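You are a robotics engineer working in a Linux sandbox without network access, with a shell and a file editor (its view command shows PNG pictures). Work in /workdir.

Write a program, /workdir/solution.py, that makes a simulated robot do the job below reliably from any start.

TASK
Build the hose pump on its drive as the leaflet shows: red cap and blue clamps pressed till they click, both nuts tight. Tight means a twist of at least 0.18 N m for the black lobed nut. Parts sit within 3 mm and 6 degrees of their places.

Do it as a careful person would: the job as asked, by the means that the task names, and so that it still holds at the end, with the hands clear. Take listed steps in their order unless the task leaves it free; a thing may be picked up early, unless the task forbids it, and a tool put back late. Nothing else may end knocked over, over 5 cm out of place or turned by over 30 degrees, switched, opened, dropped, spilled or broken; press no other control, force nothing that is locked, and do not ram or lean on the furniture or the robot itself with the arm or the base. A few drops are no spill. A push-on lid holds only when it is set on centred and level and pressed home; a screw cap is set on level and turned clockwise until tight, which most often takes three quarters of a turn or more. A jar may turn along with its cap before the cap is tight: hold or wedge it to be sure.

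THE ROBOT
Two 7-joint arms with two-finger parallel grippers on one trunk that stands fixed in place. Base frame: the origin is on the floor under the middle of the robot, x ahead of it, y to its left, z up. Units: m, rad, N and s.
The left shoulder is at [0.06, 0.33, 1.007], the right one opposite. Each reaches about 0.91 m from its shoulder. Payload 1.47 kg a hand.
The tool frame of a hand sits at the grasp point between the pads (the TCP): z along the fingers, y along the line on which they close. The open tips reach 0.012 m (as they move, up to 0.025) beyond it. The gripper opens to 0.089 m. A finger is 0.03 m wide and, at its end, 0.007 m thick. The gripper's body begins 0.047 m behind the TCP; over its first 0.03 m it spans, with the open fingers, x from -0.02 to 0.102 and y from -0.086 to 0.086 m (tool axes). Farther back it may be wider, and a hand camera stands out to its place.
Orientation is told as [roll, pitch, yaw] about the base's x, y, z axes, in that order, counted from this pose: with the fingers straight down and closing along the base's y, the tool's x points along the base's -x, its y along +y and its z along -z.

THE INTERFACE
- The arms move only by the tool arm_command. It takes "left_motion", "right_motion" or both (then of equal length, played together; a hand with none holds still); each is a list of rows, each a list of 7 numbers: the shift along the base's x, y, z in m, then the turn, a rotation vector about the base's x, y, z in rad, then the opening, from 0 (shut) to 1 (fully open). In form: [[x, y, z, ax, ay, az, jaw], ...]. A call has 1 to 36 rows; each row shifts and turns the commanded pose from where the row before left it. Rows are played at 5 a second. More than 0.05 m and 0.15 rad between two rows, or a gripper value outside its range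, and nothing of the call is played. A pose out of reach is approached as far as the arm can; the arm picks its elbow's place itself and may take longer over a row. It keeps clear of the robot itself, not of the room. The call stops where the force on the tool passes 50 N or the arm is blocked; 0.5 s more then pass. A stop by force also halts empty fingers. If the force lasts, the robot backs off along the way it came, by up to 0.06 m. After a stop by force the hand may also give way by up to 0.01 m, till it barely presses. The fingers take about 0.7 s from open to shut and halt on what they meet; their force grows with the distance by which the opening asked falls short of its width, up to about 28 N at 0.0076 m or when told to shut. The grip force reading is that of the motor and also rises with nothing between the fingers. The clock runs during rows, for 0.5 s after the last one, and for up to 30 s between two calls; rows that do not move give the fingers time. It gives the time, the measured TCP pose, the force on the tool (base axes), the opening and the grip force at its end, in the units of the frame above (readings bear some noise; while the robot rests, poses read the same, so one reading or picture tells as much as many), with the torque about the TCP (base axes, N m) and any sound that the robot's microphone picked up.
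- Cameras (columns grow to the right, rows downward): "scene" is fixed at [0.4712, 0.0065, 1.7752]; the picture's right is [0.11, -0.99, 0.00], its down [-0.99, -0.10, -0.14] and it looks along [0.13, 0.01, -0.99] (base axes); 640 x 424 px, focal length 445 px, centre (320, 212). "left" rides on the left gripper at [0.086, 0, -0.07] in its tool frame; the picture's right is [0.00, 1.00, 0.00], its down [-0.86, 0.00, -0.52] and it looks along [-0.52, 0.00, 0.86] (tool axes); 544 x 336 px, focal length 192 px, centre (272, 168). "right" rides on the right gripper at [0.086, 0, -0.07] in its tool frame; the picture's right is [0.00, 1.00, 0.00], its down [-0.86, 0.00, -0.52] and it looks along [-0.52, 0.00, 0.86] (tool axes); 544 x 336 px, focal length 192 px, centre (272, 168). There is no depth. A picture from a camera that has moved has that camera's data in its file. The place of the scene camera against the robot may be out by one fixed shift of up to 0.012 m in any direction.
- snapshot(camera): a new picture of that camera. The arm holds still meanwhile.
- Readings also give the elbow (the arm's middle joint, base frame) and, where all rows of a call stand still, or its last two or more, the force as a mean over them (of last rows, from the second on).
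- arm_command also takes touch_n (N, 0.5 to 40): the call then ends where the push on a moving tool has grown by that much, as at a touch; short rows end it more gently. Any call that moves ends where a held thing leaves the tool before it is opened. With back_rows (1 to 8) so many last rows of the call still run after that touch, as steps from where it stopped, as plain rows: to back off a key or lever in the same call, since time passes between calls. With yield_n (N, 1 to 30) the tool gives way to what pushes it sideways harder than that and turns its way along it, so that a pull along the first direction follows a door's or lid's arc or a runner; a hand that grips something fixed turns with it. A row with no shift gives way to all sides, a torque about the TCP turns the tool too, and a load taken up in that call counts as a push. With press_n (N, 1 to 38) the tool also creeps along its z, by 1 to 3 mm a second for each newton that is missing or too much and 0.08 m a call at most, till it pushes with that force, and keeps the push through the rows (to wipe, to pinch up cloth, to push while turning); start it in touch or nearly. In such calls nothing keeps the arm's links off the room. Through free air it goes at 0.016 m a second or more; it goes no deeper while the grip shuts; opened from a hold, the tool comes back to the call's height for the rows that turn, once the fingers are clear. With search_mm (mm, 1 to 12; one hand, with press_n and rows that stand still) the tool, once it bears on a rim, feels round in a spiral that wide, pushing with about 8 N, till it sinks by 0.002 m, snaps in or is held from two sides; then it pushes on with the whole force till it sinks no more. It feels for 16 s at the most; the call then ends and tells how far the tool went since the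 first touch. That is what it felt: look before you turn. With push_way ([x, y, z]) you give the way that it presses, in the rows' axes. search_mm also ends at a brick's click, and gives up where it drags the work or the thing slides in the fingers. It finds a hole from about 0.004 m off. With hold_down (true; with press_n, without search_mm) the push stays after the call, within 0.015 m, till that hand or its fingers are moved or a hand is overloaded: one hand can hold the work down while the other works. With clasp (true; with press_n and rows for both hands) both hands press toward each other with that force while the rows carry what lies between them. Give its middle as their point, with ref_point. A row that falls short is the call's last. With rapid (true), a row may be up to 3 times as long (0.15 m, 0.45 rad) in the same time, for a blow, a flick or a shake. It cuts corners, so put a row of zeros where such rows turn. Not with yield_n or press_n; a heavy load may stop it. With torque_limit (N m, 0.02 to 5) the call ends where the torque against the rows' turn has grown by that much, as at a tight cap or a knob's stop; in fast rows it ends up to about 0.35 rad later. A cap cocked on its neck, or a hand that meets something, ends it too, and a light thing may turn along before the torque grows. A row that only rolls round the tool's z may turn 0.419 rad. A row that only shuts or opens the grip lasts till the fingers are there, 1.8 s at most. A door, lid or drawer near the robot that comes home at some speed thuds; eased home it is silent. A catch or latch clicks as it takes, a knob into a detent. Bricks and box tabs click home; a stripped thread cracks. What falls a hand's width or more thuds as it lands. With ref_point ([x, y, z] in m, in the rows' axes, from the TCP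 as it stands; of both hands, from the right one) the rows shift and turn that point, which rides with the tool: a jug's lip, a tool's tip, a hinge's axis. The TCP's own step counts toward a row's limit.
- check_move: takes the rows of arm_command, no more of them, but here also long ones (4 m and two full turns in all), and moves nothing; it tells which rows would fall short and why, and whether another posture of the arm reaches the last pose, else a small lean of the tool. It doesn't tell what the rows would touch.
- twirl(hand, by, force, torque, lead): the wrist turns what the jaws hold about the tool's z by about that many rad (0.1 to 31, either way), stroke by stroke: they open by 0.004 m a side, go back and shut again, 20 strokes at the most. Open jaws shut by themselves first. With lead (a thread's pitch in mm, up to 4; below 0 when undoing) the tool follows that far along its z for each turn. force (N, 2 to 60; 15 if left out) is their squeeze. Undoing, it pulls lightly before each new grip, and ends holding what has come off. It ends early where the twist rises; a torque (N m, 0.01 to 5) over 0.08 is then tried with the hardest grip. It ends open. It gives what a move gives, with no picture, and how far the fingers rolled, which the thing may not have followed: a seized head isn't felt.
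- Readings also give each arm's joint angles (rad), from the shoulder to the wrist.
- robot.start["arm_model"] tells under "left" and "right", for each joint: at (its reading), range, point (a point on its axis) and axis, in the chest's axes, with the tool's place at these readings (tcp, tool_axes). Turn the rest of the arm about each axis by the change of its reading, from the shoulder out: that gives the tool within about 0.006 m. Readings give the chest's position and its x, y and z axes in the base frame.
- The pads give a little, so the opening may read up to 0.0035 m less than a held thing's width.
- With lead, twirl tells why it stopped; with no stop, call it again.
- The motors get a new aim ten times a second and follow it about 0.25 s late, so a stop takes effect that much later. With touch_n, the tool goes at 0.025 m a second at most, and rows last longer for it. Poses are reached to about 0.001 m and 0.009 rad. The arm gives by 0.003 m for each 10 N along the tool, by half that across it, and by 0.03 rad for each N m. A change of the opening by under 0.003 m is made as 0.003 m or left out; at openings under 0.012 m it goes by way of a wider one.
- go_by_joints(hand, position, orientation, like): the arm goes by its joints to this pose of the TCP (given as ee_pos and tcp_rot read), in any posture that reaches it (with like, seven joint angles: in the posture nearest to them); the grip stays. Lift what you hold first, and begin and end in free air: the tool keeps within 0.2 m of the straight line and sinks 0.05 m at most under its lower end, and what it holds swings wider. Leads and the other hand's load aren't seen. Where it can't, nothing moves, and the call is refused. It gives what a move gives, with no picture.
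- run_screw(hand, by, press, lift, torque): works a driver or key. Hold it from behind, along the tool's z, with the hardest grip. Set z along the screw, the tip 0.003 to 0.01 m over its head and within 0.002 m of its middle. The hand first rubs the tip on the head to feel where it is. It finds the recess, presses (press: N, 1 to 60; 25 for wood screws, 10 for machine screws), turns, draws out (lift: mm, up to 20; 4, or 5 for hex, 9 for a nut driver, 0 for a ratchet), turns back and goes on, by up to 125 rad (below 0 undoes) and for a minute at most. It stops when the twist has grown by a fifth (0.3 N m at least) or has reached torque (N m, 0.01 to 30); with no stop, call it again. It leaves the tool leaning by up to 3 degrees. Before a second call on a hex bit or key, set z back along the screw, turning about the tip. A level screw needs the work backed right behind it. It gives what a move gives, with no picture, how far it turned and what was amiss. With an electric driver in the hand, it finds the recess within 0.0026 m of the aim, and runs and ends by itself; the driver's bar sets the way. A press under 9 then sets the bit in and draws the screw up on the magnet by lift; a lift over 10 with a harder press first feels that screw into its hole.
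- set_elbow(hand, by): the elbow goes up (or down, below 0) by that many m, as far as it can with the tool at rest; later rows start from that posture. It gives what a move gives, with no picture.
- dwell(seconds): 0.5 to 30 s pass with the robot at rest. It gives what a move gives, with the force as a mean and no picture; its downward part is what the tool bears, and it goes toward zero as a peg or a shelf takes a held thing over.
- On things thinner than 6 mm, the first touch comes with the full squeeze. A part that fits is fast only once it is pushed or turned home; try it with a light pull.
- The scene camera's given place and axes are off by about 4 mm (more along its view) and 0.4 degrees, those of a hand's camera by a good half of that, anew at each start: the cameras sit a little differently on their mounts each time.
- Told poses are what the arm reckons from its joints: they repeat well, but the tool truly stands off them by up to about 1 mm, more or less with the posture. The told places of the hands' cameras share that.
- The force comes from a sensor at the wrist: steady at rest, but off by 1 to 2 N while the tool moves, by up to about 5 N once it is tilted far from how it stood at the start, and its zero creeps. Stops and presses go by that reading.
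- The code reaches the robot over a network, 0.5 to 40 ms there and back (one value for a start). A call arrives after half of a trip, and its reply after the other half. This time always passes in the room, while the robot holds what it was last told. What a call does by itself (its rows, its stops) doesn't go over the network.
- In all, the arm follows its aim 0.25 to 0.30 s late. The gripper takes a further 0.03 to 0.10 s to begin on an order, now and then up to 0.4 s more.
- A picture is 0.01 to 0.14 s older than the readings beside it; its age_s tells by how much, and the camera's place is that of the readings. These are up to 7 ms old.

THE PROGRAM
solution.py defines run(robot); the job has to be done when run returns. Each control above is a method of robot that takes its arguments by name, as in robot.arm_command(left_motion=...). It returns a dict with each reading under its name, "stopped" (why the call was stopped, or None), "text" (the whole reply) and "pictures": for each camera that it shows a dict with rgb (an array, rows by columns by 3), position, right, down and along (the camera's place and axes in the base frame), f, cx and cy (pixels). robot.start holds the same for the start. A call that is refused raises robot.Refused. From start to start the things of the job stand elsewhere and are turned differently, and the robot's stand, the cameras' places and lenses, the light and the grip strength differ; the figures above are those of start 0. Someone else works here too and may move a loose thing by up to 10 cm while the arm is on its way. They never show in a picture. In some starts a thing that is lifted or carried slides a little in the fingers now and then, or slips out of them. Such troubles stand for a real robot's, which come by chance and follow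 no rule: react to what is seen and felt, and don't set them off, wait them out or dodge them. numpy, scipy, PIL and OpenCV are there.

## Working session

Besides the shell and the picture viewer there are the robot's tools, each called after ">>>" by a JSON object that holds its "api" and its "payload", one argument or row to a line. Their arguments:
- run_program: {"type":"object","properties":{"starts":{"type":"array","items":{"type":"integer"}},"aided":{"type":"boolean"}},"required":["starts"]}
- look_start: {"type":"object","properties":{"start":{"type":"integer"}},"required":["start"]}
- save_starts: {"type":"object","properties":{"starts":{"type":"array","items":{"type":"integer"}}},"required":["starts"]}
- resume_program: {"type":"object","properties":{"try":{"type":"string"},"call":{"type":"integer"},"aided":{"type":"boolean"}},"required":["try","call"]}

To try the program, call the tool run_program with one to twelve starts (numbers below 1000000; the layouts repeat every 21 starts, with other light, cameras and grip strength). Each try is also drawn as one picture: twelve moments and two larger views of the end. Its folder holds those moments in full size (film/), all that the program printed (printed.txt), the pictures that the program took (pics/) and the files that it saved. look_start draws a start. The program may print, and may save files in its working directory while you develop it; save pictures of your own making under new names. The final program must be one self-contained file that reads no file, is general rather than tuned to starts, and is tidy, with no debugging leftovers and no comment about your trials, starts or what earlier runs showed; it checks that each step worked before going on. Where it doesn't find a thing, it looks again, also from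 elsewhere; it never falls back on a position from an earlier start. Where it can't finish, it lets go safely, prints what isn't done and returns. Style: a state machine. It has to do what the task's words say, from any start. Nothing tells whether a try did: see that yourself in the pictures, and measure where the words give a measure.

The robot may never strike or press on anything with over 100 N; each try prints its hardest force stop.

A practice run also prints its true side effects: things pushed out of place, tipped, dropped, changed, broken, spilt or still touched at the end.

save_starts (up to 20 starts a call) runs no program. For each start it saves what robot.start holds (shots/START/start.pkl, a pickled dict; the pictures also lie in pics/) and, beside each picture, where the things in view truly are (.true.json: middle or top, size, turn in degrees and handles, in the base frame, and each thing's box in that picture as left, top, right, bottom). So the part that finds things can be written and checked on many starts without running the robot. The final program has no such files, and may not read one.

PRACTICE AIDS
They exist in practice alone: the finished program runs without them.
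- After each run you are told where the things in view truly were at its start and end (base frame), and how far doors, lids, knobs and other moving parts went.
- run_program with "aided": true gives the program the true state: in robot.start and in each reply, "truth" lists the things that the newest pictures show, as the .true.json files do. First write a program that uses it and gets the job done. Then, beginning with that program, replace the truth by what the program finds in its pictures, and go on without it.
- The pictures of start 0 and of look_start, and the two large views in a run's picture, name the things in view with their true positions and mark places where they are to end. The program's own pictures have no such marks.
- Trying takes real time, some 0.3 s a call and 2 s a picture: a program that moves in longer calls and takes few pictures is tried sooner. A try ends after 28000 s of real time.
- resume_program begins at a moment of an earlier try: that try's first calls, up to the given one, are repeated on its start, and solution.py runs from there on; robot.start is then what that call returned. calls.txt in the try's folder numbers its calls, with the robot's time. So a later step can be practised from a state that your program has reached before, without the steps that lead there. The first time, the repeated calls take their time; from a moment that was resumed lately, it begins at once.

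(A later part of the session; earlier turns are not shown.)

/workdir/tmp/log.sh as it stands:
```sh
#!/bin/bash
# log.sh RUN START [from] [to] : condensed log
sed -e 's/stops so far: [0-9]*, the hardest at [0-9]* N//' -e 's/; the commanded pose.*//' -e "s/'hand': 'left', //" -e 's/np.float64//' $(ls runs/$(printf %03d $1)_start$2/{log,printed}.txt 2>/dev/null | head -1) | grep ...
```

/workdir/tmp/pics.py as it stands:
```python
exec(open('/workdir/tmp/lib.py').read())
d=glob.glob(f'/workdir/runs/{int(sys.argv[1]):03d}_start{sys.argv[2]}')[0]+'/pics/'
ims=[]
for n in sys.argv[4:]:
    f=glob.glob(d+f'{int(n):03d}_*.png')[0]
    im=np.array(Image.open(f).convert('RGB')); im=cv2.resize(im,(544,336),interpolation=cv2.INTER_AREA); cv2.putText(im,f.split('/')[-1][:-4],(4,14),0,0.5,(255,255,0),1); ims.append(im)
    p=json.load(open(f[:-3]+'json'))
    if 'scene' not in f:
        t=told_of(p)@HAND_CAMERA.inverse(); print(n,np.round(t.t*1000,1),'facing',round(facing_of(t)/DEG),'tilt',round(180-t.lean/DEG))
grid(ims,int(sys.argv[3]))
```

>>> {"api": "run_program", "payload": {
  "starts": [224,225,226,227,228,229,230,231,232,236,238,239],
  "aided": true
}}

```text
start 224: the program ran to its end; ended at 1623 s after 701 calls; force stops 0; side effects: none; picture: runs/041_start224/film.png
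truly, at the start (base frame, m): pump drive middle [0.682, 0.3, 0.796], turned 113.0 degrees; cream pump track middle [0.89, 0.378, 0.758], turned 106.0 degrees; black pump rotor middle [0.75, 0.456, 0.756], turned -176.0 degrees; orange roller middle [0.641, -0.08, 0.75], turned -11.0 degrees; orange roller middle [0.668, 0.104, 0.75], turned -163.0 degrees; orange roller middle [0.554, 0.296, 0.75], turned -124.0 degrees; orange roller middle [0.732, -0.111, 0.75], turned 49.0 degrees; silver rotor plate middle [0.646, 0.481, 0.749], turned 92.0 degrees; clear pump cover middle [0.827, -0.022, 0.754], turned 174.0 degrees; blue tube clamp middle [0.674, 0.05, 0.746], turned -25.0 degrees; black lobed nut middle [0.674, -0.013, 0.748], turned 142.0 degrees; blue tube clamp middle [0.625, -0.131, 0.746], turned 69.0 degrees; black lobed nut middle [0.557, 0.182, 0.748], turned -2.0 degrees; red rotor cap middle [0.603, 0.172, 0.747], turned -84.0 degrees
truly, at the end (base frame, m): pump drive middle [0.682, 0.3, 0.796], turned 113.0 degrees; cream pump track middle [0.671, 0.296, 0.816], turned 113.0 degrees; black pump rotor middle [0.678, 0.299, 0.816], turned -157.0 degrees; clear pump cover middle [0.671, 0.296, 0.848], turned 113.0 degrees; blue tube clamp middle [0.717, 0.349, 0.815], turned -67.0 degrees; black lobed nut middle [0.703, 0.241, 0.848], turned 126.0 degrees; blue tube clamp middle [0.741, 0.294, 0.815], turned 113.0 degrees; black lobed nut middle [0.653, 0.357, 0.848], turned 15.0 degrees
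Setback: let go roller A34. / Setback: let go roller A4. / Setback: let go track A30.
calls 701 sim 1622.5 real 1836

start 225: the program ran to its end; ended at 1754 s after 762 calls; force stops 0; side effects: none; picture: runs/041_start225/film.png
truly, at the start (base frame, m): pump drive middle [0.701, 0.22, 0.796], turned -90.0 degrees; cream pump track middle [0.785, 0.445, 0.758], turned 4.0 degrees; black pump rotor middle [0.562, 0.332, 0.756], turned -1.0 degrees; orange roller middle [0.812, 0.225, 0.75], turned 175.0 degrees; orange roller middle [0.631, -0.191, 0.75], turned -156.0 degrees; orange roller middle [0.532, -0.095, 0.75], turned 2.0 degrees; orange roller middle [0.564, 0.218, 0.75], turned -23.0 degrees; silver rotor plate middle [0.635, 0.51, 0.749], turned 75.0 degrees; clear pump cover middle [0.776, -0.009, 0.754], turned 151.0 degrees; blue tube clamp middle [0.557, 0.061, 0.746], turned 152.0 degrees; black lobed nut middle [0.526, -0.044, 0.748], turned -176.0 degrees; blue tube clamp middle [0.585, -0.07, 0.746], turned 142.0 degrees; black lobed nut middle [0.7, 0.105, 0.748], turned 43.0 degrees; red rotor cap middle [0.527, 0.176, 0.747], turned -87.0 degrees
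truly, at the end (base frame, m): pump drive middle [0.668, 0.225, 0.796], turned -90.0 degrees; cream pump track middle [0.68, 0.225, 0.816], turned -89.0 degrees; clear pump cover middle [0.68, 0.224, 0.848], turned -90.0 degrees; blue tube clamp middle [0.616, 0.194, 0.815], turned 90.0 degrees; black lobed nut middle [0.672, 0.162, 0.848], turned -173.0 degrees; blue tube clamp middle [0.616, 0.254, 0.815], turned 90.0 degrees; black lobed nut middle [0.671, 0.288, 0.848], turned -66.0 degrees
Setback: let go roller A41. / Setback: let go clamp A38. / Setback: let go track A10.
calls 762 sim 1753.6 real 1920

start 226: the program ran to its end; ended at 1248 s after 546 calls; force stops 0; side effects: none; picture: runs/041_start226/film.png
truly, at the start (base frame, m): pump drive middle [0.714, 0.028, 0.796], turned -5.0 degrees; cream pump track middle [0.701, 0.22, 0.758], turned 157.0 degrees; black pump rotor middle [0.477, 0.265, 0.756], turned -120.0 degrees; orange roller middle [0.577, 0.191, 0.75], turned 120.0 degrees; orange roller middle [0.57, 0.128, 0.75], turned -10.0 degrees; orange roller middle [0.541, 0.011, 0.75], turned 52.0 degrees; orange roller middle [0.591, -0.346, 0.75], turned 89.0 degrees; silver rotor plate middle [0.534, 0.42, 0.749], turned -135.0 degrees; clear pump cover middle [0.79, -0.129, 0.754], turned 161.0 degrees; blue tube clamp middle [0.637, -0.244, 0.746], turned -88.0 degrees; black lobed nut middle [0.485, 0.073, 0.748], turned 51.0 degrees; blue tube clamp middle [0.673, -0.349, 0.746], turned 62.0 degrees; black lobed nut middle [0.727, -0.246, 0.748], turned -68.0 degrees; red rotor cap middle [0.491, -0.305, 0.747], turned -27.0 degrees
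truly, at the end (base frame, m): pump drive middle [0.617, 0.038, 0.796], turned -2.0 degrees; cream pump track middle [0.701, 0.22, 0.758], turned 157.0 degrees; black pump rotor middle [0.617, 0.043, 0.816], turned 176.0 degrees; orange roller middle [0.598, 0.064, 0.815], turned 90.0 degrees; orange roller middle [0.622, 0.062, 0.815], turned -35.0 degrees; orange roller middle [0.595, 0.024, 0.815], turned 164.0 degrees; orange roller middle [0.636, 0.021, 0.815], turned 84.0 degrees; silver rotor plate middle [0.534, 0.42, 0.749], turned -135.0 degrees; clear pump cover middle [0.79, -0.129, 0.754], turned 161.0 degrees; blue tube clamp middle [0.637, -0.244, 0.746], turned -88.0 degrees; black lobed nut middle [0.485, 0.073, 0.748], turned 51.0 degrees; blue tube clamp middle [0.673, -0.349, 0.746], turned 62.0 degrees; black lobed nut middle [0.727, -0.246, 0.748], turned -68.0 degrees; red rotor cap middle [0.491, -0.305, 0.747], turned -27.0 degrees
Setback: let go roller B47. / Setback: no way is found to fetch the roller. / Setback: no way is found to fetch the roller. / Setback: no way is found to fetch the roller. / Not done: roller, plate, cap, clamp, clamp, track, cover, nut, nut
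calls 546 sim 1248.2 real 1178

start 227: the program ran to its end; ended at 1911 s after 858 calls; force stops 0; side effects: none; picture: runs/041_start227/film.png
truly, at the start (base frame, m): pump drive middle [0.687, 0.193, 0.796], turned 165.0 degrees; cream pump track middle [0.781, 0.417, 0.758], turned -127.0 degrees; black pump rotor middle [0.49, 0.236, 0.756], turned -151.0 degrees; orange roller middle [0.637, 0.008, 0.75], turned 143.0 degrees; orange roller middle [0.561, 0.153, 0.75], turned 95.0 degrees; orange roller middle [0.453, -0.085, 0.75], turned 66.0 degrees; orange roller middle [0.489, -0.217, 0.75], turned 12.0 degrees; silver rotor plate middle [0.588, 0.464, 0.749], turned 120.0 degrees; clear pump cover middle [0.775, -0.181, 0.754], turned 94.0 degrees; blue tube clamp middle [0.655, -0.087, 0.746], turned 84.0 degrees; black lobed nut middle [0.461, 0.073, 0.748], turned 178.0 degrees; blue tube clamp middle [0.614, 0.069, 0.746], turned -34.0 degrees; black lobed nut middle [0.582, -0.176, 0.748], turned -111.0 degrees; red rotor cap middle [0.806, 0.073, 0.747], turned 78.0 degrees
truly, at the end (base frame, m): pump drive middle [0.665, 0.225, 0.796], turned 162.0 degrees; cream pump track middle [0.661, 0.215, 0.816], turned 161.0 degrees; clear pump cover middle [0.661, 0.214, 0.848], turned 161.0 degrees; blue tube clamp middle [0.71, 0.265, 0.815], turned -19.0 degrees; black lobed nut middle [0.604, 0.241, 0.848], turned -103.0 degrees; blue tube clamp middle [0.653, 0.284, 0.815], turned 162.0 degrees; black lobed nut middle [0.724, 0.202, 0.854], turned -19.0 degrees
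Setback: let go roller A25. / Setback: the right arm was stopped: out of reach. / Setback: the right arm was stopped: out of reach. / Setback: let go cap A34. / Setback: let go nut A29. / Setback: no way is found to fetch the nut. / Setback: no way is found to fetch the nut. / Not done: nut
calls 858 sim 1911.4 real 1838

start 228: the program ran to its end; ended at 1479 s after 726 calls; force stops 0; side effects: none; picture: runs/041_start228/film.png
truly, at the start (base frame, m): pump drive middle [0.663, 0.098, 0.796], turned 176.0 degrees; cream pump track middle [0.74, 0.381, 0.758], turned 145.0 degrees; black pump rotor middle [0.566, 0.235, 0.756], turned -122.0 degrees; orange roller middle [0.699, -0.227, 0.75], turned 158.0 degrees; orange roller middle [0.618, -0.035, 0.75], turned 113.0 degrees; orange roller middle [0.583, -0.119, 0.75], turned -138.0 degrees; orange roller middle [0.577, -0.196, 0.75], turned 135.0 degrees; silver rotor plate middle [0.572, 0.392, 0.749], turned 39.0 degrees; clear pump cover middle [0.802, -0.084, 0.754], turned -75.0 degrees; blue tube clamp middle [0.526, 0.022, 0.746], turned 107.0 degrees; black lobed nut middle [0.529, -0.094, 0.748], turned -151.0 degrees; blue tube clamp middle [0.636, -0.156, 0.746], turned 104.0 degrees; black lobed nut middle [0.669, -0.339, 0.748], turned -29.0 degrees; red rotor cap middle [0.818, 0.079, 0.747], turned -19.0 degrees
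truly, at the end (base frame, m): pump drive middle [0.634, 0.118, 0.796], turned 175.0 degrees; cream pump track middle [0.633, 0.107, 0.816], turned 175.0 degrees; silver rotor plate middle [0.634, 0.114, 0.834], turned -5.0 degrees; clear pump cover middle [0.634, 0.116, 0.864], turned 175.0 degrees; blue tube clamp middle [0.609, 0.173, 0.815], turned -5.0 degrees; black lobed nut middle [0.529, -0.094, 0.748], turned -151.0 degrees; blue tube clamp middle [0.668, 0.168, 0.815], turned -5.0 degrees; black lobed nut middle [0.669, -0.339, 0.748], turned -29.0 degrees
Setback: let go clamp B49. / Setback: let go cover B25. / Setback: no way is found to fetch the cover. / Setback: no way is found to fetch the cover. / Setback: no way is found to fetch the cover. / Setback: no way is found to fetch the cover. / Not done: cover, nut, nut
calls 726 sim 1478.6 real 1315

start 229: the program ran to its end; ended at 1903 s after 800 calls; force stops 0; side effects: none; picture: runs/041_start229/film.png
truly, at the start (base frame, m): pump drive middle [0.72, 0.187, 0.796], turned 9.0 degrees; cream pump track middle [0.747, 0.374, 0.758], turned -133.0 degrees; black pump rotor middle [0.499, 0.162, 0.756], turned -139.0 degrees; orange roller middle [0.572, 0.272, 0.75], turned 18.0 degrees; orange roller middle [0.659, -0.232, 0.75], turned -80.0 degrees; orange roller middle [0.489, -0.059, 0.75], turned 27.0 degrees; orange roller middle [0.46, 0.062, 0.75], turned 71.0 degrees; silver rotor plate middle [0.598, 0.431, 0.749], turned 86.0 degrees; clear pump cover middle [0.713, -0.066, 0.754], turned -97.0 degrees; blue tube clamp middle [0.524, 0.027, 0.746], turned 123.0 degrees; black lobed nut middle [0.584, -0.192, 0.748], turned 156.0 degrees; blue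 tube clamp middle [0.557, -0.029, 0.746], turned 115.0 degrees; black lobed nut middle [0.657, 0.069, 0.748], turned -133.0 degrees; red rotor cap middle [0.795, 0.003, 0.747], turned 118.0 degrees
truly, at the end (base frame, m): pump drive middle [0.658, 0.194, 0.796], turned 10.0 degrees; cream pump track middle [0.747, 0.374, 0.758], turned -133.0 degrees; black pump rotor middle [0.657, 0.199, 0.816], turned -80.0 degrees; orange roller middle [0.641, 0.175, 0.815], turned 1.0 degrees; orange roller middle [0.674, 0.222, 0.815], turned 65.0 degrees; orange roller middle [0.681, 0.182, 0.815], turned 88.0 degrees; orange roller middle [0.634, 0.215, 0.815], turned 73.0 degrees; silver rotor plate middle [0.598, 0.431, 0.749], turned 86.0 degrees; clear pump cover middle [0.713, -0.066, 0.754], turned -97.0 degrees; blue tube clamp middle [0.524, 0.027, 0.746], turned 123.0 degrees; black lobed nut middle [0.584, -0.192, 0.748], turned 156.0 degrees; blue tube clamp middle [0.557, -0.029, 0.746], turned 115.0 degrees; black lobed nut middle [0.657, 0.069, 0.748], turned -133.0 degrees; red rotor cap middle [0.795, 0.003, 0.747], turned 118.0 degrees
Setback: let go roller A12. / Setback: the roller did not go into its seat. / Setback: the roller did not go into its seat. / Setback: let go roller A5. / Not done: roller, plate, cap, clamp, clamp, track, cover, nut, nut
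calls 800 sim 1903.3 real 1667

start 230: the program ran to its end; ended at 493 s after 221 calls; force stops 0; side effects: none; picture: runs/041_start230/film.png
truly, at the start (base frame, m): pump drive middle [0.693, 0.065, 0.796], turned -21.0 degrees; cream pump track middle [0.713, 0.287, 0.758], turned 132.0 degrees; black pump rotor middle [0.525, 0.317, 0.756], turned 114.0 degrees; orange roller middle [0.465, -0.151, 0.75], turned 142.0 degrees; orange roller middle [0.526, 0.18, 0.75], turned 42.0 degrees; orange roller middle [0.494, -0.059, 0.75], turned -114.0 degrees; orange roller middle [0.569, -0.102, 0.75], turned -26.0 degrees; silver rotor plate middle [0.7, 0.486, 0.749], turned -13.0 degrees; clear pump cover middle [0.647, -0.196, 0.754], turned 164.0 degrees; blue tube clamp middle [0.638, -0.086, 0.746], turned -39.0 degrees; black lobed nut middle [0.557, 0.001, 0.748], turned -16.0 degrees; blue tube clamp middle [0.469, -0.201, 0.746], turned 96.0 degrees; black lobed nut middle [0.473, -0.289, 0.748], turned 122.0 degrees; red rotor cap middle [0.582, -0.375, 0.747], turned 84.0 degrees
truly, at the end (base frame, m): pump drive middle [0.634, 0.097, 0.796], turned -20.0 degrees; cream pump track middle [0.713, 0.287, 0.758], turned 132.0 degrees; black pump rotor middle [0.6, 0.061, 0.823], turned -142.0 degrees; orange roller middle [0.465, -0.151, 0.75], turned 142.0 degrees; orange roller middle [0.526, 0.18, 0.75], turned 42.0 degrees; orange roller middle [0.494, -0.059, 0.75], turned -114.0 degrees; orange roller middle [0.569, -0.102, 0.75], turned -26.0 degrees; silver rotor plate middle [0.7, 0.486, 0.749], turned -13.0 degrees; clear pump cover middle [0.647, -0.196, 0.754], turned 164.0 degrees; blue tube clamp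 middle [0.638, -0.086, 0.746], turned -39.0 degrees; black lobed nut middle [0.557, 0.001, 0.748], turned -16.0 degrees; blue tube clamp middle [0.469, -0.201, 0.746], turned 96.0 degrees; black lobed nut middle [0.473, -0.289, 0.748], turned 122.0 degrees; red rotor cap middle [0.582, -0.375, 0.747], turned 84.0 degrees
Setback: the part slipped out of the fingers. / Setback: no way is found to fetch the rotor. / Setback: no way is found to fetch the rotor. / Setback: no way is found to fetch the rotor. / Setback: no way is found to fetch the rotor. / Not done: rotor, roller, roller, roller, roller, plate, cap, clamp, cl
calls 221 sim 493.4 real 457

start 231: the program ran to its end; ended at 1926 s after 810 calls; force stops 0; side effects: none; picture: runs/041_start231/film.png
truly, at the start (base frame, m): pump drive middle [0.697, 0.117, 0.796], turned -92.0 degrees; cream pump track middle [0.718, 0.319, 0.758], turned 80.0 degrees; black pump rotor middle [0.557, 0.184, 0.756], turned -24.0 degrees; orange roller middle [0.712, -0.026, 0.75], turned -21.0 degrees; orange roller middle [0.575, -0.103, 0.75], turned 171.0 degrees; orange roller middle [0.553, -0.339, 0.75], turned 89.0 degrees; orange roller middle [0.539, -0.017, 0.75], turned 14.0 degrees; silver rotor plate middle [0.566, 0.321, 0.749], turned -64.0 degrees; clear pump cover middle [0.822, -0.11, 0.754], turned 78.0 degrees; blue tube clamp middle [0.696, -0.239, 0.746], turned 123.0 degrees; black lobed nut middle [0.546, -0.198, 0.748], turned -66.0 degrees; blue tube clamp middle [0.564, 0.041, 0.746], turned 18.0 degrees; black lobed nut middle [0.569, 0.102, 0.748], turned 102.0 degrees; red rotor cap middle [0.621, -0.004, 0.747], turned -52.0 degrees
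truly, at the end (base frame, m): pump drive middle [0.675, 0.129, 0.796], turned -91.0 degrees; cream pump track middle [0.687, 0.129, 0.816], turned -91.0 degrees; orange roller middle [0.659, 0.149, 0.815], turned 66.0 degrees; clear pump cover middle [0.687, 0.128, 0.848], turned -91.0 degrees; blue tube clamp middle [0.624, 0.16, 0.815], turned -91.0 degrees; black lobed nut middle [0.681, 0.192, 0.848], turned -45.0 degrees; blue tube clamp middle [0.623, 0.1, 0.815], turned 89.0 degrees; black lobed nut middle [0.678, 0.066, 0.848], turned -145.0 degrees
Setback: let go clamp A44. / Setback: let go clamp A35. / Setback: let go track B25. / Setback: the part slipped out of the fingers.
calls 810 sim 1925.9 real 2094

start 232: the program ran to its end; ended at 1839 s after 792 calls; force stops 0; side effects: none; picture: runs/041_start232/film.png
truly, at the start (base frame, m): pump drive middle [0.658, 0.078, 0.796], turned -175.0 degrees; cream pump track middle [0.776, 0.299, 0.758], turned -89.0 degrees; black pump rotor middle [0.67, 0.261, 0.756], turned -1.0 degrees; orange roller middle [0.669, -0.055, 0.75], turned -55.0 degrees; orange roller middle [0.581, -0.311, 0.75], turned -151.0 degrees; orange roller middle [0.775, -0.199, 0.75], turned -82.0 degrees; orange roller middle [0.775, 0.068, 0.75], turned -148.0 degrees; silver rotor plate middle [0.759, 0.451, 0.749], turned -142.0 degrees; clear pump cover middle [0.847, -0.084, 0.754], turned -166.0 degrees; blue tube clamp middle [0.741, -0.315, 0.746], turned 127.0 degrees; black lobed nut middle [0.574, -0.238, 0.748], turned -21.0 degrees; blue tube clamp middle [0.726, -0.178, 0.746], turned 146.0 degrees; black lobed nut middle [0.668, -0.154, 0.748], turned 169.0 degrees; red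 rotor cap middle [0.737, -0.252, 0.747], turned 132.0 degrees
truly, at the end (base frame, m): pump drive middle [0.626, 0.1, 0.796], turned -176.0 degrees; cream pump track middle [0.627, 0.088, 0.816], turned -176.0 degrees; clear pump cover middle [0.627, 0.088, 0.848], turned -176.0 degrees; blue tube clamp middle [0.653, 0.154, 0.815], turned 4.0 degrees; black lobed nut middle [0.564, 0.091, 0.848], turned -53.0 degrees; blue tube clamp middle [0.593, 0.15, 0.815], turned -176.0 degrees; black lobed nut middle [0.69, 0.1, 0.854], turned 125.0 degrees
Setback: the part slipped out of the fingers. / Setback: the part slipped out of the fingers. / Setback: let go plate A13. / Setback: let go clamp A6. / Setback: let go nut B0. / Setback: no way is found to fetch the nut. / Setback: no way is found to fetch the nut. / Setback: no way is found to fetch the nut. / Not done: nut
calls 792 sim 1839.3 real 1827

start 236: the program ran to its end; ended at 1326 s after 570 calls; force stops 0; side effects: wp rotor on the floor; wp roller0 on the floor; wp roller1 on the floor; wp roller2 on the floor; wp roller3 on the floor; picture: runs/041_start236/film.png
truly, at the start (base frame, m): pump drive middle [0.674, 0.054, 0.796], turned -93.0 degrees; cream pump track middle [0.761, 0.4, 0.758], turned 53.0 degrees; black pump rotor middle [0.566, 0.209, 0.756], turned 88.0 degrees; orange roller middle [0.644, 0.229, 0.75], turned 92.0 degrees; orange roller middle [0.797, -0.3, 0.75], turned -47.0 degrees; orange roller middle [0.613, -0.098, 0.75], turned 157.0 degrees; orange roller middle [0.649, -0.182, 0.75], turned -61.0 degrees; silver rotor plate middle [0.508, 0.097, 0.749], turned -150.0 degrees; clear pump cover middle [0.811, -0.136, 0.754], turned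 -149.0 degrees; blue tube clamp middle [0.51, -0.221, 0.746], turned 45.0 degrees; black lobed nut middle [0.697, -0.343, 0.748], turned 26.0 degrees; blue tube clamp middle [0.57, -0.327, 0.746], turned 25.0 degrees; black lobed nut middle [0.567, -0.001, 0.748], turned 138.0 degrees; red rotor cap middle [0.681, -0.091, 0.747], turned 153.0 degrees
truly, at the end (base frame, m): pump drive middle [0.65, 0.076, 0.796], turned -93.0 degrees; cream pump track middle [0.761, 0.4, 0.758], turned 53.0 degrees; silver rotor plate middle [0.508, 0.098, 0.749], turned -150.0 degrees; clear pump cover middle [0.811, -0.136, 0.754], turned -149.0 degrees; blue tube clamp middle [0.51, -0.221, 0.746], turned 45.0 degrees; black lobed nut middle [0.697, -0.343, 0.748], turned 26.0 degrees; blue tube clamp middle [0.57, -0.327, 0.746], turned 25.0 degrees; black lobed nut middle [0.53, -0.06, 0.748], turned 150.0 degrees; red rotor cap middle [0.681, -0.091, 0.747], turned 153.0 degrees
Setback: the part slipped out of the fingers. / Setback: the part slipped out of the fingers. / Setback: no way is found to fetch the roller. / Setback: no way is found to fetch the roller. / Not done: roller, plate, cap, clamp, clamp, track, cover, nut, nut
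calls 570 sim 1325.5 real 1233

start 238: the program ran to its end; ended at 1767 s after 756 calls; force stops 0; side effects: none; picture: runs/041_start238/film.png
truly, at the start (base frame, m): pump drive middle [0.717, 0.156, 0.796], turned -10.0 degrees; cream pump track middle [0.777, 0.403, 0.758], turned 47.0 degrees; black pump rotor middle [0.549, 0.124, 0.756], turned 31.0 degrees; orange roller middle [0.64, -0.303, 0.75], turned 174.0 degrees; orange roller middle [0.808, -0.021, 0.75], turned -171.0 degrees; orange roller middle [0.604, 0.005, 0.75], turned -140.0 degrees; orange roller middle [0.622, -0.047, 0.75], turned 158.0 degrees; silver rotor plate middle [0.623, 0.342, 0.749], turned -180.0 degrees; clear pump cover middle [0.711, -0.18, 0.754], turned -33.0 degrees; blue tube clamp middle [0.566, -0.255, 0.746], turned -15.0 degrees; black lobed nut middle [0.604, -0.375, 0.748], turned 34.0 degrees; blue tube clamp middle [0.729, -0.023, 0.746], turned -25.0 degrees; black lobed nut middle [0.82, -0.356, 0.748], turned -14.0 degrees; red rotor cap middle [0.539, 0.021, 0.747], turned 107.0 degrees
truly, at the end (base frame, m): pump drive middle [0.649, 0.16, 0.796], turned -9.0 degrees; cream pump track middle [0.651, 0.171, 0.816], turned -10.0 degrees; black pump rotor middle [0.649, 0.164, 0.816], turned 81.0 degrees; orange roller middle [0.666, 0.14, 0.815], turned -149.0 degrees; silver rotor plate middle [0.649, 0.164, 0.834], turned 81.0 degrees; clear pump cover middle [0.651, 0.171, 0.848], turned -9.0 degrees; blue tube clamp middle [0.61, 0.113, 0.815], turned -9.0 degrees; black lobed nut middle [0.711, 0.153, 0.848], turned -6.0 degrees; blue tube clamp middle [0.67, 0.103, 0.815], turned -9.0 degrees; black lobed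 nut middle [0.587, 0.174, 0.848], turned 65.0 degrees
Setback: let go roller A6. / Setback: let go plate A8. / Setback: let go track A8.
calls 756 sim 1766.8 real 1921

start 239: the program ran to its end; ended at 1404 s after 643 calls; force stops 0; side effects: none; picture: runs/041_start239/film.png
truly, at the start (base frame, m): pump drive middle [0.689, 0.232, 0.796], turned -173.0 degrees; cream pump track middle [0.693, 0.512, 0.758], turned -13.0 degrees; black pump rotor middle [0.485, 0.434, 0.756], turned 110.0 degrees; orange roller middle [0.496, -0.077, 0.75], turned -107.0 degrees; orange roller middle [0.584, -0.156, 0.75], turned -1.0 degrees; orange roller middle [0.555, 0.234, 0.75], turned 22.0 degrees; orange roller middle [0.569, 0.371, 0.75], turned 111.0 degrees; silver rotor plate middle [0.551, 0.554, 0.749], turned 87.0 degrees; clear pump cover middle [0.661, -0.021, 0.754], turned -138.0 degrees; blue tube clamp middle [0.48, 0.028, 0.746], turned 163.0 degrees; black lobed nut middle [0.529, -0.018, 0.748], turned -177.0 degrees; blue tube clamp middle [0.791, 0.077, 0.746], turned -12.0 degrees; black lobed nut middle [0.569, 0.119, 0.748], turned 19.0 degrees; red rotor cap middle [0.54, 0.277, 0.747], turned -34.0 degrees
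truly, at the end (base frame, m): pump drive middle [0.657, 0.255, 0.796], turned -174.0 degrees; cream pump track middle [0.658, 0.243, 0.816], turned -175.0 degrees; clear pump cover middle [0.658, 0.243, 0.848], turned -175.0 degrees; blue tube clamp middle [0.622, 0.303, 0.815], turned -174.0 degrees; black lobed nut middle [0.595, 0.245, 0.848], turned 128.0 degrees; blue tube clamp middle [0.682, 0.309, 0.815], turned -174.0 degrees; black lobed nut middle [0.566, 0.191, 0.751], turned 109.0 degrees
Setback: let go roller A27. / Setback: let go cover A5. / Setback: let go nut B7. / Setback: no way is found to fetch the nut. / Setback: no way is found to fetch the nut. / Setback: no way is found to fetch the nut. / Setback: no way is found to fetch the nut. / Not done: nut
calls 643 sim 1404.1 real 1469
```

```bash
cd /workdir; cp tmp/final_036.py solution.py; grep -n "Setback\|DROPS" runs/041_start236/log.txt | cut -c1-120; bash tmp/log.sh 41 236 | grep -v "^      \(hold\|noted\|off seat\|refine\)" | sed -n '/call 1[5-9][0-9] /,$p' | head -120 | cut -c1-190
```

```text
32:DROPS {6: 'A9', 8: 'B25', 5: 'A47', -1: None}
118:Setback: the part slipped out of the fingers.
152:Setback: the part slipped out of the fingers.
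175:Setback: no way is found to fetch the roller.
330:Setback: no way is found to fetch the roller.
#40 call 153 t=310 leave 
#42 call 154 t=314 approach roller (798.6 -302.0 740.0 y0.1) right tilt 10 twist -2 -> (550.0 -140.0 740.0 y30.0)
#43 call 161 t=331 grasp 
   [163] 336s r 10 {'touch_n': 6} p=[ 795.9 -300.6  772.1] F=[ 0.1  0.1 -0.3] Tz=0.01 w=35.5 
#44 call 165 t=337 set_down 
   [169] 347s r 15 {'touch_n': 3} p=[ 549.6 -140.9  772.2] F=[ 0.2 -0.3  0.6] Tz=0.01 w=19.5 TOUCH 15
#46 call 171 t=350 approach roller (550.5 -140.4 740.0 y30.0) left tilt 0 twist -1 -> seat
#47 call 176 t=365 grasp 
   [178] 369s l 10 {'touch_n': 6} p=[ 550.3 -139.9  769.6] F=[0.4 0.1 0.3] Tz=0.02 w=35.2 
#48 call 180 t=371 align 
   [181] 373s l 22 {} p=[615.8 -16.8 882.8] F=[0.7 0.3 0.2] Tz=0.01 w=0.0 stopped in row 11 (left hand): the held thing left the tool
Setback: the part slipped out of the fingers.
#49 call 181 t=373 recover 
#50 call 182 t=375 survey 
#51 call 185 t=384 measure_drive 
#52 call 189 t=395 take_stock 
      observe new roller(471.2 28.1 749.4 y117.2)0.77 missing []
#53 call 189 t=395 search 
#55 call 189 t=395 approach roller (471.2 28.1 749.4 y117.2) left tilt 38 twist 63 -> (521.6 205.2 749.4 y120.0)
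#57 call 195 t=410 approach roller (474.3 42.3 749.4 y28.2) right tilt 52 twist 79 -> (550.0 -140.0 748.4 y-120.0)
   [199] 431s r set_elbow {'hand': 'right', 'by': 0.029225868141725453} p=[486.7  20.7 915.3] F=[-0.2 -0.1 -0.5] Tz=-0.03 w=35.5 
#58 call 204 t=437 grasp 
   [206] 442s r 10 {'touch_n': 6} p=[486.6  21.1 768.5] F=[-0.1 -0.1 -0.1] Tz=-0.01 w=35.5 
#59 call 208 t=443 set_down 
   [213] 457s r 15 {'touch_n': 3} p=[ 565.9 -149.6  769. ] F=[-0.6 -0.1  0.5] Tz=-0.01 w=20.0 
#61 call 215 t=460 approach roller (549.4 -139.9 740.0 y-120.0) left tilt 0 twist -1 -> seat
#62 call 221 t=478 grasp 
   [223] 483s l 11 {'touch_n': 6} p=[ 548.5 -139.9  769.1] F=[0.3 0.  0. ] Tz=0.01 w=35.2 
#63 call 225 t=484 align 
   [231] 495s l 6 {'touch_n': 6} p=[676.4  94.6 867.6] F=[0.4 0.1 0. ] Tz=0.02 w=19.2 
      rotor [[0.17 0.5  0.  ] [ 0.    0.   -0.32]]
#64 call 236 t=499 insert 
   [237] 502s l 21 {'touch_n': 5} p=[676.5  94.9 849.9] F=[ 0.5 -0.1  0.8] Tz=0.02 w=6.0 stopped in row 12 (left hand): the held thing left the tool
Setback: the part slipped out of the fingers.
#65 call 237 t=502 recover 
#66 call 238 t=504 survey 
#67 call 241 t=511 measure_drive 
#68 call 245 t=522 take_stock 
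      observe missing ['roller']
#69 call 245 t=522 search 
      observe missing ['roller']
      observe missing ['roller']
      observe missing ['roller']
      observe missing ['roller']
      observe missing ['roller']
      observe missing ['roller']
      observe missing ['roller']
      observe missing ['roller']
      observe missing ['roller']
      observe missing ['roller']
      observe missing ['roller']
      observe missing ['roller']
      on pump roller []
Setback: no way is found to fetch the roller.
#71 call 279 t=604 recover 
#72 call 280 t=606 survey 
#73 call 283 t=612 measure_drive 
#74 call 287 t=624 take_stock 
      observe missing ['roller']
#75 call 287 t=624 search 
      observe missing ['roller']
      observe missing ['roller']
      observe missing ['roller']
      observe missing ['roller']
      observe missing ['roller']
      observe missing ['roller']
      observe missing ['roller']
      observe missing ['roller']
      observe missing ['roller']
      observe missing ['roller']
      observe missing ['roller']
      observe new roller(476.0 -580.4 749.4 y-147.6)0.46 missing []
#77 call 313 t=684 approach roller (476.0 -580.4 749.4 y-147.6) right tilt 52 twist -28 -> (550.0 -140.0 748.4 y-120.0)
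      observe lost roller(476.0 -580.4 749.4 y-147.6) missing ['roller']
#79 call 319 t=697 survey 
#80 call 322 t=707 measure_drive 
#81 call 326 t=718 take_stock 
      observe missing ['roller']
#82 call 326 t=718 search 
      observe missing ['roller']
      observe missing ['roller']
      observe missing ['roller']
      observe missing ['roller']
      observe missing ['roller']
      observe missing ['roller']
      observe missing ['roller']
      observe missing ['roller']
      observe missing ['roller']
      observe missing ['roller']
      observe missing ['roller']
      observe new roller(471.4 -586.2 749.4 y-147.8)0.66 missing []
#84 call 352 t=777 approach roller (471.4 -586.2 749.4 y-147.8) right tilt 52 twist -27 -> (550.0 -140.0 748.4 y-120.0)
   [354] 787s r set_elbow {'hand': 'right', 'by': 0.05557165341135084} p=[ 458.2 -565.5  914.7] F=[ 0.4 -0.3  0. ] Tz=-0.02 w=36.0 
      observe lost roller(471.4 -586.2 749.4 y-147.8) missing ['roller']
#86 call 359 t=792 survey 
#87 call 362 t=800 measure_drive 
#88 call 366 t=812 take_stock 
      observe missing ['roller']
#89 call 366 t=812 search 
      observe missing ['roller']
      observe missing ['roller']
      observe missing ['roller']
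      observe missing ['roller']
      observe missing ['roller']
      observe missing ['roller']
      observe missing ['roller']
      observe missing ['roller']
      observe missing ['roller']
      observe missing ['roller']
      observe missing ['roller']
      observe new roller(477.2 -579.5 749.4 y-147.6)0.45 missing []
#91 call 392 t=872 approach roller (477.2 -579.5 749.4 y-147.6) right tilt 52 twist -28 -> (550.0 -140.0 748.4 y-120.0)
   [394] 882s r set_elbow {'hand': 'right', 'by': 0.059586279134704156} p=[ 464.1 -558.8  914.7] F=[-0.2 -0.4 -0.1] Tz=0.05 w=36.0 right hand out of reach, approached as far as the arm can: 
      observe lost roller(477.2 -579.5 749.4 y-147.6) missing ['roller']
#93 call 399 t=887 survey 
#94 call 402 t=897 measure_drive 
#95 call 406 t=908 take_stock 
      observe missing ['roller']
#96 call 406 t=908 search 
      observe missing ['roller']
```

View /workdir/runs/041_start236/film.png

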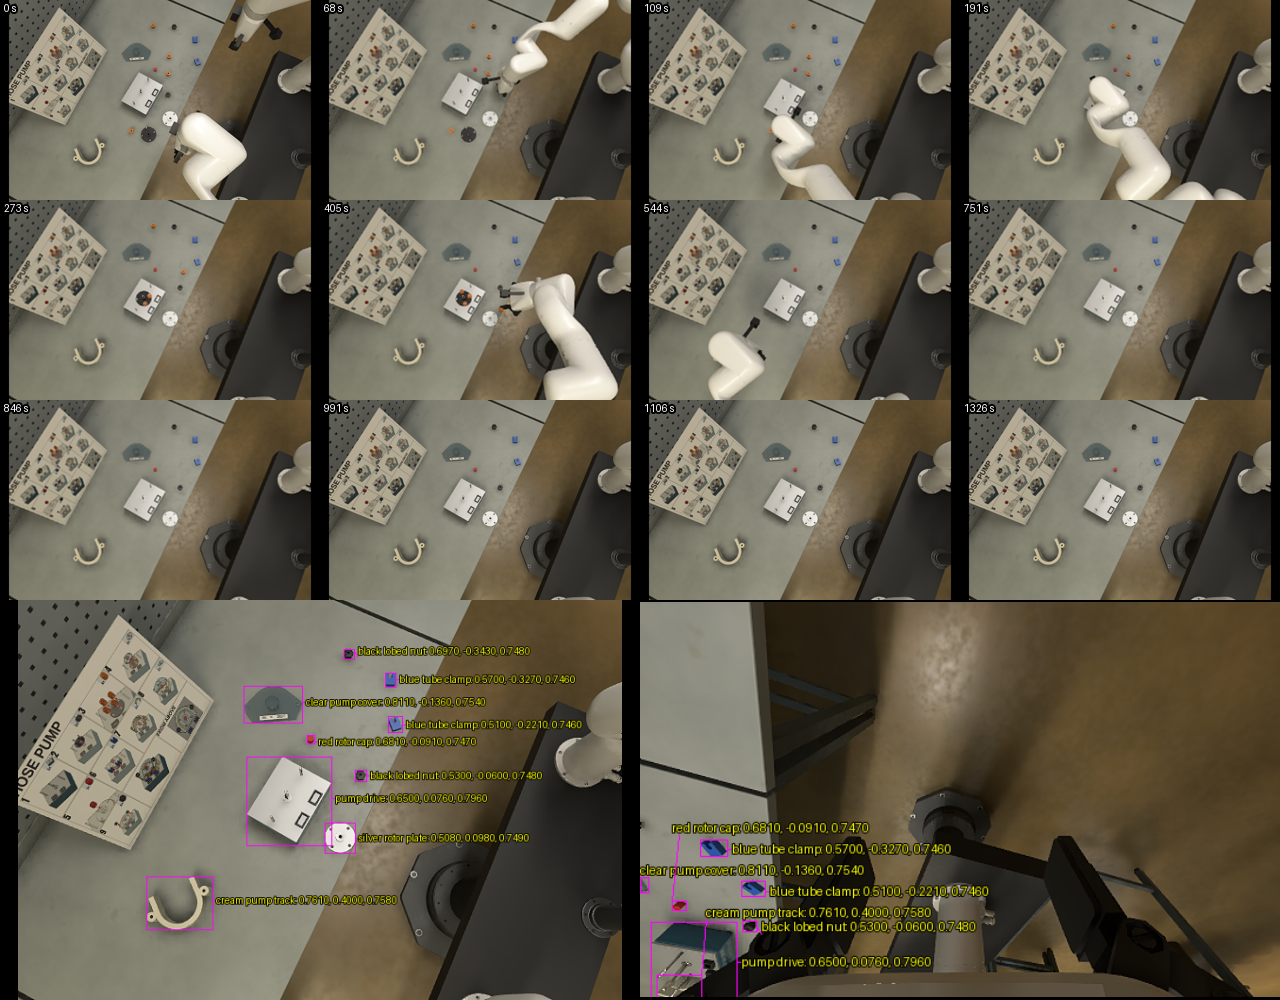

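```bash
cd /workdir; ls runs/041_start236/pics | grep png | sed -n '60,90p' | tr '\n' ' '; echo; sed -n '236,246p' runs/041_start236/calls.txt; grep -n "\[23[7-9]\]\|\[24[0-5]\]" runs/041_start236/log.txt | cut -c1-330
```

```text
218_scene.png 220_left.png 222_left.png 227_left.png 229_left.png 237_right.png 239_right.png 243_right.png 246_right.png 255_left.png 258_left.png 262_left.png 264_left.png 266_left.png 270_left.png 272_left.png 279_scene.png 281_left.png 283_left.png 285_left.png 287_left.png 289_left.png 292_left.png 294_left.png 296_left.png 300_right.png 302_right.png 304_right.png 307_right.png 309_right.png 311_right.png 
236 499.2 s arm_command
237 502.4 s arm_command
238 504.4 s arm_command
239 509.5 s arm_command
240 510.9 s go_by_joints
241 510.9 s snapshot
242 520.5 s arm_command
243 520.5 s snapshot
244 522.5 s arm_command
245 522.5 s snapshot
246 532.3 s arm_command
151:   [237] 502s l 21 {'touch_n': 5} p=[676.5  94.9 849.9] F=[ 0.5 -0.1  0.8] Tz=0.02 w=6.0 stopped in row 12 (left hand): the held thing left the tool; the commanded pose is now the measured one
155:   [240] 511s l go_by_joints  p=[ 196.8  705.7 1006.3] F=[ 0.2 -0.1 -1.1] Tz=0.01 w=6.0 
```

```bash
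cd /workdir; python tmp/pics.py 41 236 2 270 272 279 283
```

```text
270 [675.5  95.5 867.7] facing 26 tilt 1
272 [675.3  95.3 866.9] facing 27 tilt 0
283 [653.1  76.9 914.9] facing -23 tilt 0
```

View /workdir/tmp/v.png

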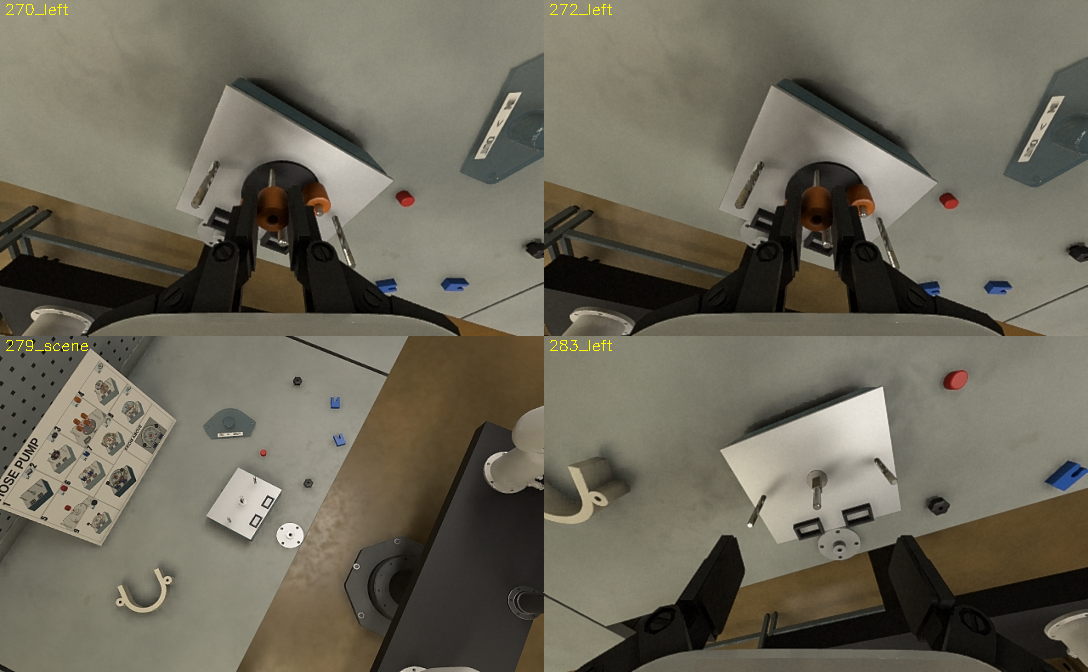

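```bash
cd /workdir; for s in 224 225 226 227 228 229 230 231 232 238 239; do echo "== $s"; grep -n "Setback\|fell\|on pump\|truth\|RELIEF\|HIGH" runs/041_start$s/log.txt | cut -c1-230 | awk '{k=$0; sub(/^[0-9]+:/,"",k); if(k!=p)print; p=k}' | head -14; done; grep -h pressed runs/041_*/log.txt | cut -c1-80 | awk '{print $2,$4,$NF}' | sort | uniq -c
```

```text
== 224
37:      fell roller A34 [(array([-334.,  184.,   10.]), 0), (array([-175.,   86.,   10.]), 0), (array([21., 20., 75.]), 0), (array([-398.,  112.,   10.]), 0)]
38:Setback: let go roller A34.
58:      on pump roller [(array([21., 20., 75.]), 0, np.float64(1.14), 'TRUE[ 0.5 -0.5  0.3] tilt 0')]
146:      fell roller A4 [(array([-21.,  19.,  75.]), 0), (array([-21., -22.,  75.]), 0), (array([20., 20., 75.]), 0), (array([ 21., -21.,  75.]), 0)]
147:Setback: let go roller A4.
169:      on pump roller [(array([ 20., -20.,  75.]), 0, np.float64(1.15), 'TRUE[0.6 0.2 0.3] tilt 0')]
239:      RELIEF 10
325:      fell track A30 [(array([-1.,  8., 76.]), 0)]
326:Setback: let go track A30.
348:      on pump track [(array([-0.,  7., 76.]), 0, np.float64(1.28), 'TRUE[-8.7 -3.2  0.3] tilt 0')]
== 225
55:      fell roller A41 [(array([  1., 140.,  10.]), 0), (array([417., -43.,  10.]), 0), (array([-19., -20.,  75.]), 0), (array([   7., -108.,   10.]), 0)]
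56:Setback: let go roller A41.
76:      on pump roller [(array([-21., -21.,  75.]), 0, np.float64(1.05), 'TRUE[ 0.5 -1.4  0.3] tilt 0')]
281:      fell clamp A38 [(array([ 31., -56.,  75.]), 0), (array([-29., -56.,  76.]), 0)]
282:Setback: let go clamp A38.
304:      on pump clamp [(array([-30., -56.,  75.]), 0, np.float64(0.8), 'TRUE[ 0.5 -1.8  1.5] tilt 0')]
345:      fell track A10 [(array([ 1.,  8., 76.]), 0)]
346:Setback: let go track A10.
368:      on pump track [(array([ 0.,  8., 76.]), 0, np.float64(1.16), 'TRUE[ 0.6 -0.9  0.3] tilt 0')]
447:      RELIEF 20
== 226
103:      fell roller B47 [(array([-21.,  20.,  75.]), 0), (array([ 3., 21., 75.]), 0), (array([-20., -20.,  75.]), 0), (array([ -11., -389.,   10.]), 0)]
104:Setback: let go roller B47.
126:      on pump roller [(array([ 2., 21., 75.]), 0, np.float64(1.29), 'TRUE[ 0.5 -0.2  0.3] tilt 0')]
158:Setback: no way is found to fetch the roller.
290:      on pump roller [(array([ 4., 20., 75.]), 0, np.float64(1.33), 'TRUE[ 0.2 -0.4  0.3] tilt 0')]
291:Setback: no way is found to fetch the roller.
313:      on pump roller [(array([ 4., 20., 75.]), 0, np.float64(1.27), 'TRUE[ 0.2 -0.4  0.3] tilt 0')]
314:Setback: no way is found to fetch the roller.
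== 227
99:      fell roller A25 [(array([20., 21., 75.]), 0), (array([-19., -22.,  75.]), 0), (array([ 22., -21.,  75.]), 0), (array([-21.,  19.,  75.]), 0)]
100:Setback: let go roller A25.
119:Setback: the right arm was stopped: out of reach.
161:      on pump roller [(array([-21.,  20.,  75.]), 0, np.float64(1.05), 'TRUE[0.5 1.9 0.3] tilt 0')]
227:      fell cap A34 [(array([  0.,  -1., 111.]), 0)]
228:Setback: let go cap A34.
250:      on pump cap [(array([ -0.,   0., 113.]), 0, np.float64(0.81), 'TRUE[-0.3  1.5 -2.3] tilt 0')]
440:      fell nut A29 [(array([ 63.,  -2., 108.]), 0), (array([-63.,  -4., 114.]), 0)]
441:Setback: let go nut A29.
449:Setback: no way is found to fetch the nut.
== 228
259:      fell clamp B49 [(array([ 30., -57.,  75.]), 0), (array([  20., -229.,    6.]), 90)]
260:Setback: let go clamp B49.
343:      fell cover B25 [(array([ -1.,  -2., 124.]), 21)]
344:Setback: let go cover B25.
346:      truth clear pump cover [0.634, 0.116, 0.864] 21
367:      on pump cover []
368:Setback: no way is found to fetch the cover.
370:      truth clear pump cover [0.634, 0.116, 0.864] 21
391:      on pump cover []
392:Setback: no way is found to fetch the cover.
394:      truth clear pump cover [0.634, 0.116, 0.864] 21
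415:      on pump cover []
416:Setback: no way is found to fetch the cover.
418:      truth clear pump cover [0.634, 0.116, 0.864] 21
== 229
67:      fell roller A12 [(array([-20., -19.,  75.]), 0), (array([ -79., -423.,   10.]), 0), (array([-213., -221.,   10.]), 0), (array([-20.,  21.,  75.]), 0)]
68:Setback: let go roller A12.
106:Setback: the roller did not go into its seat.
108:      truth orange roller [0.642, 0.174, 0.895] 1
148:Setback: the roller did not go into its seat.
173:      on pump roller [(array([-20., -20.,  75.]), 0, np.float64(1.21), 'TRUE[-0.4  0.8  0.3] tilt 0')]
239:      fell roller A5 [(array([-20., -19.,  75.]), 0), (array([21., 21., 75.]), 0), (array([ 20., -20.,  75.]), 0), (array([-20.,  21.,  75.]), 0)]
240:Setback: let go roller A5.
== 230
30:Setback: the part slipped out of the fingers.
53:      on pump rotor []
54:Setback: no way is found to fetch the rotor.
76:      on pump rotor []
77:Setback: no way is found to fetch the rotor.
99:      on pump rotor []
100:Setback: no way is found to fetch the rotor.
123:      on pump rotor []
124:Setback: no way is found to fetch the rotor.
== 231
187:      fell clamp A44 [(array([368.,  24.,   6.]), 90), (array([ 31., -56.,  76.]), 0)]
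188:Setback: let go clamp A44.
210:      on pump clamp [(array([ 30., -56.,  75.]), 0, np.float64(0.87), 'TRUE[ 0.5 -0.3  1.5] tilt 0')]
217:      HIGH PATH
272:      fell clamp A35 [(array([-31., -55.,  76.]), 0), (array([ 30., -56.,  75.]), 0)]
273:Setback: let go clamp A35.
297:      RELIEF 10
320:      on pump clamp [(array([-30., -56.,  75.]), 0, np.float64(0.93), 'TRUE[1.3 0.2 1.5] tilt 0')]
366:      fell track B25 [(array([-1., 28., 76.]), 0)]
367:Setback: let go track B25.
390:      on pump track [(array([-1., 28., 76.]), 0, np.float64(1.32), 'TRUE[ 3.3 -1.6  0.3] tilt 0')]
423:Setback: the part slipped out of the fingers.
== 232
24:Setback: the part slipped out of the fingers.
167:      fell plate A13 [(array([ 1.,  0., 94.]), 0)]
168:Setback: let go plate A13.
190:      on pump plate [(array([ 0.,  0., 94.]), 0, np.float64(1.04), 'TRUE[-0.6 -0.  -0. ] tilt 0')]
276:      fell clamp A6 [(array([-81., 419.,   6.]), 90), (array([ 30., -57.,  76.]), 0)]
277:Setback: let go clamp A6.
298:      on pump clamp [(array([ 31., -56.,  75.]), 0, np.float64(0.73), 'TRUE[ 0.8 -0.4  1.5] tilt 0')]
461:      fell nut B0 [(array([ 63.,   0., 108.]), 0), (array([-64.,   1., 114.]), 0)]
462:Setback: let go nut B0.
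468:Setback: no way is found to fetch the nut.
== 238
57:      fell roller A6 [(array([  70., -461.,   10.]), 0), (array([ 187., -155.,   10.]), 0), (array([-21.,  20.,  75.]), 0), (array([   9., -212.,   10.]), 0)]
58:Setback: let go roller A6.
80:      on pump roller [(array([-21.,  21.,  75.]), 0, np.float64(1.2), 'TRUE[-0.6 -1.2  0.3] tilt 0')]
186:      fell plate A8 [(array([-1., -1., 94.]), 0)]
187:Setback: let go plate A8.
207:      on pump plate [(array([-1., -1., 94.]), 0, np.float64(1.01), 'TRUE[-0.3 -0.4 -0. ] tilt 0')]
332:      fell track A8 [(array([-0.,  7., 76.]), 0)]
333:Setback: let go track A8.
355:      on pump track [(array([ 0.,  7., 76.]), 0, np.float64(1.28), 'TRUE[1.2 4.  0.3] tilt 0')]
== 239
107:      fell roller A27 [(array([ 19., -20.,  75.]), 0), (array([20., 20., 75.]), 0), (array([-21.,  21.,  75.]), 0), (array([-21., -20.,  75.]), 0)]
108:Setback: let go roller A27.
128:      on pump roller [(array([-21.,  21.,  75.]), 0, np.float64(1.18), 'TRUE[ 0.7 -0.4  0.3] tilt 0')]
247:      RELIEF 20
294:      fell cover A5 [(array([ -2.,   8., 108.]), 0)]
295:Setback: let go cover A5.
316:      on pump cover [(array([ -0.,   8., 108.]), 0, np.float64(0.8), 'TRUE[ 2.1 -2.8 -0. ] tilt 0')]
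348:      fell nut B7 [(array([153., 256.,   8.]), 0), (array([96., 51., 11.]), 46)]
349:Setback: let go nut B7.
351:      truth black lobed nut [0.566, 0.191, 0.751] 46
378:Setback: no way is found to fetch the nut.
380:      truth black lobed nut [0.566, 0.191, 0.751] 46
388:Setback: no way is found to fetch the nut.
390:      truth black lobed nut [0.566, 0.191, 0.751] 46
     16 True 0.0 0
      1 True 11.5 0
      4 True 12.4 0
      1 True 12.5 0
```

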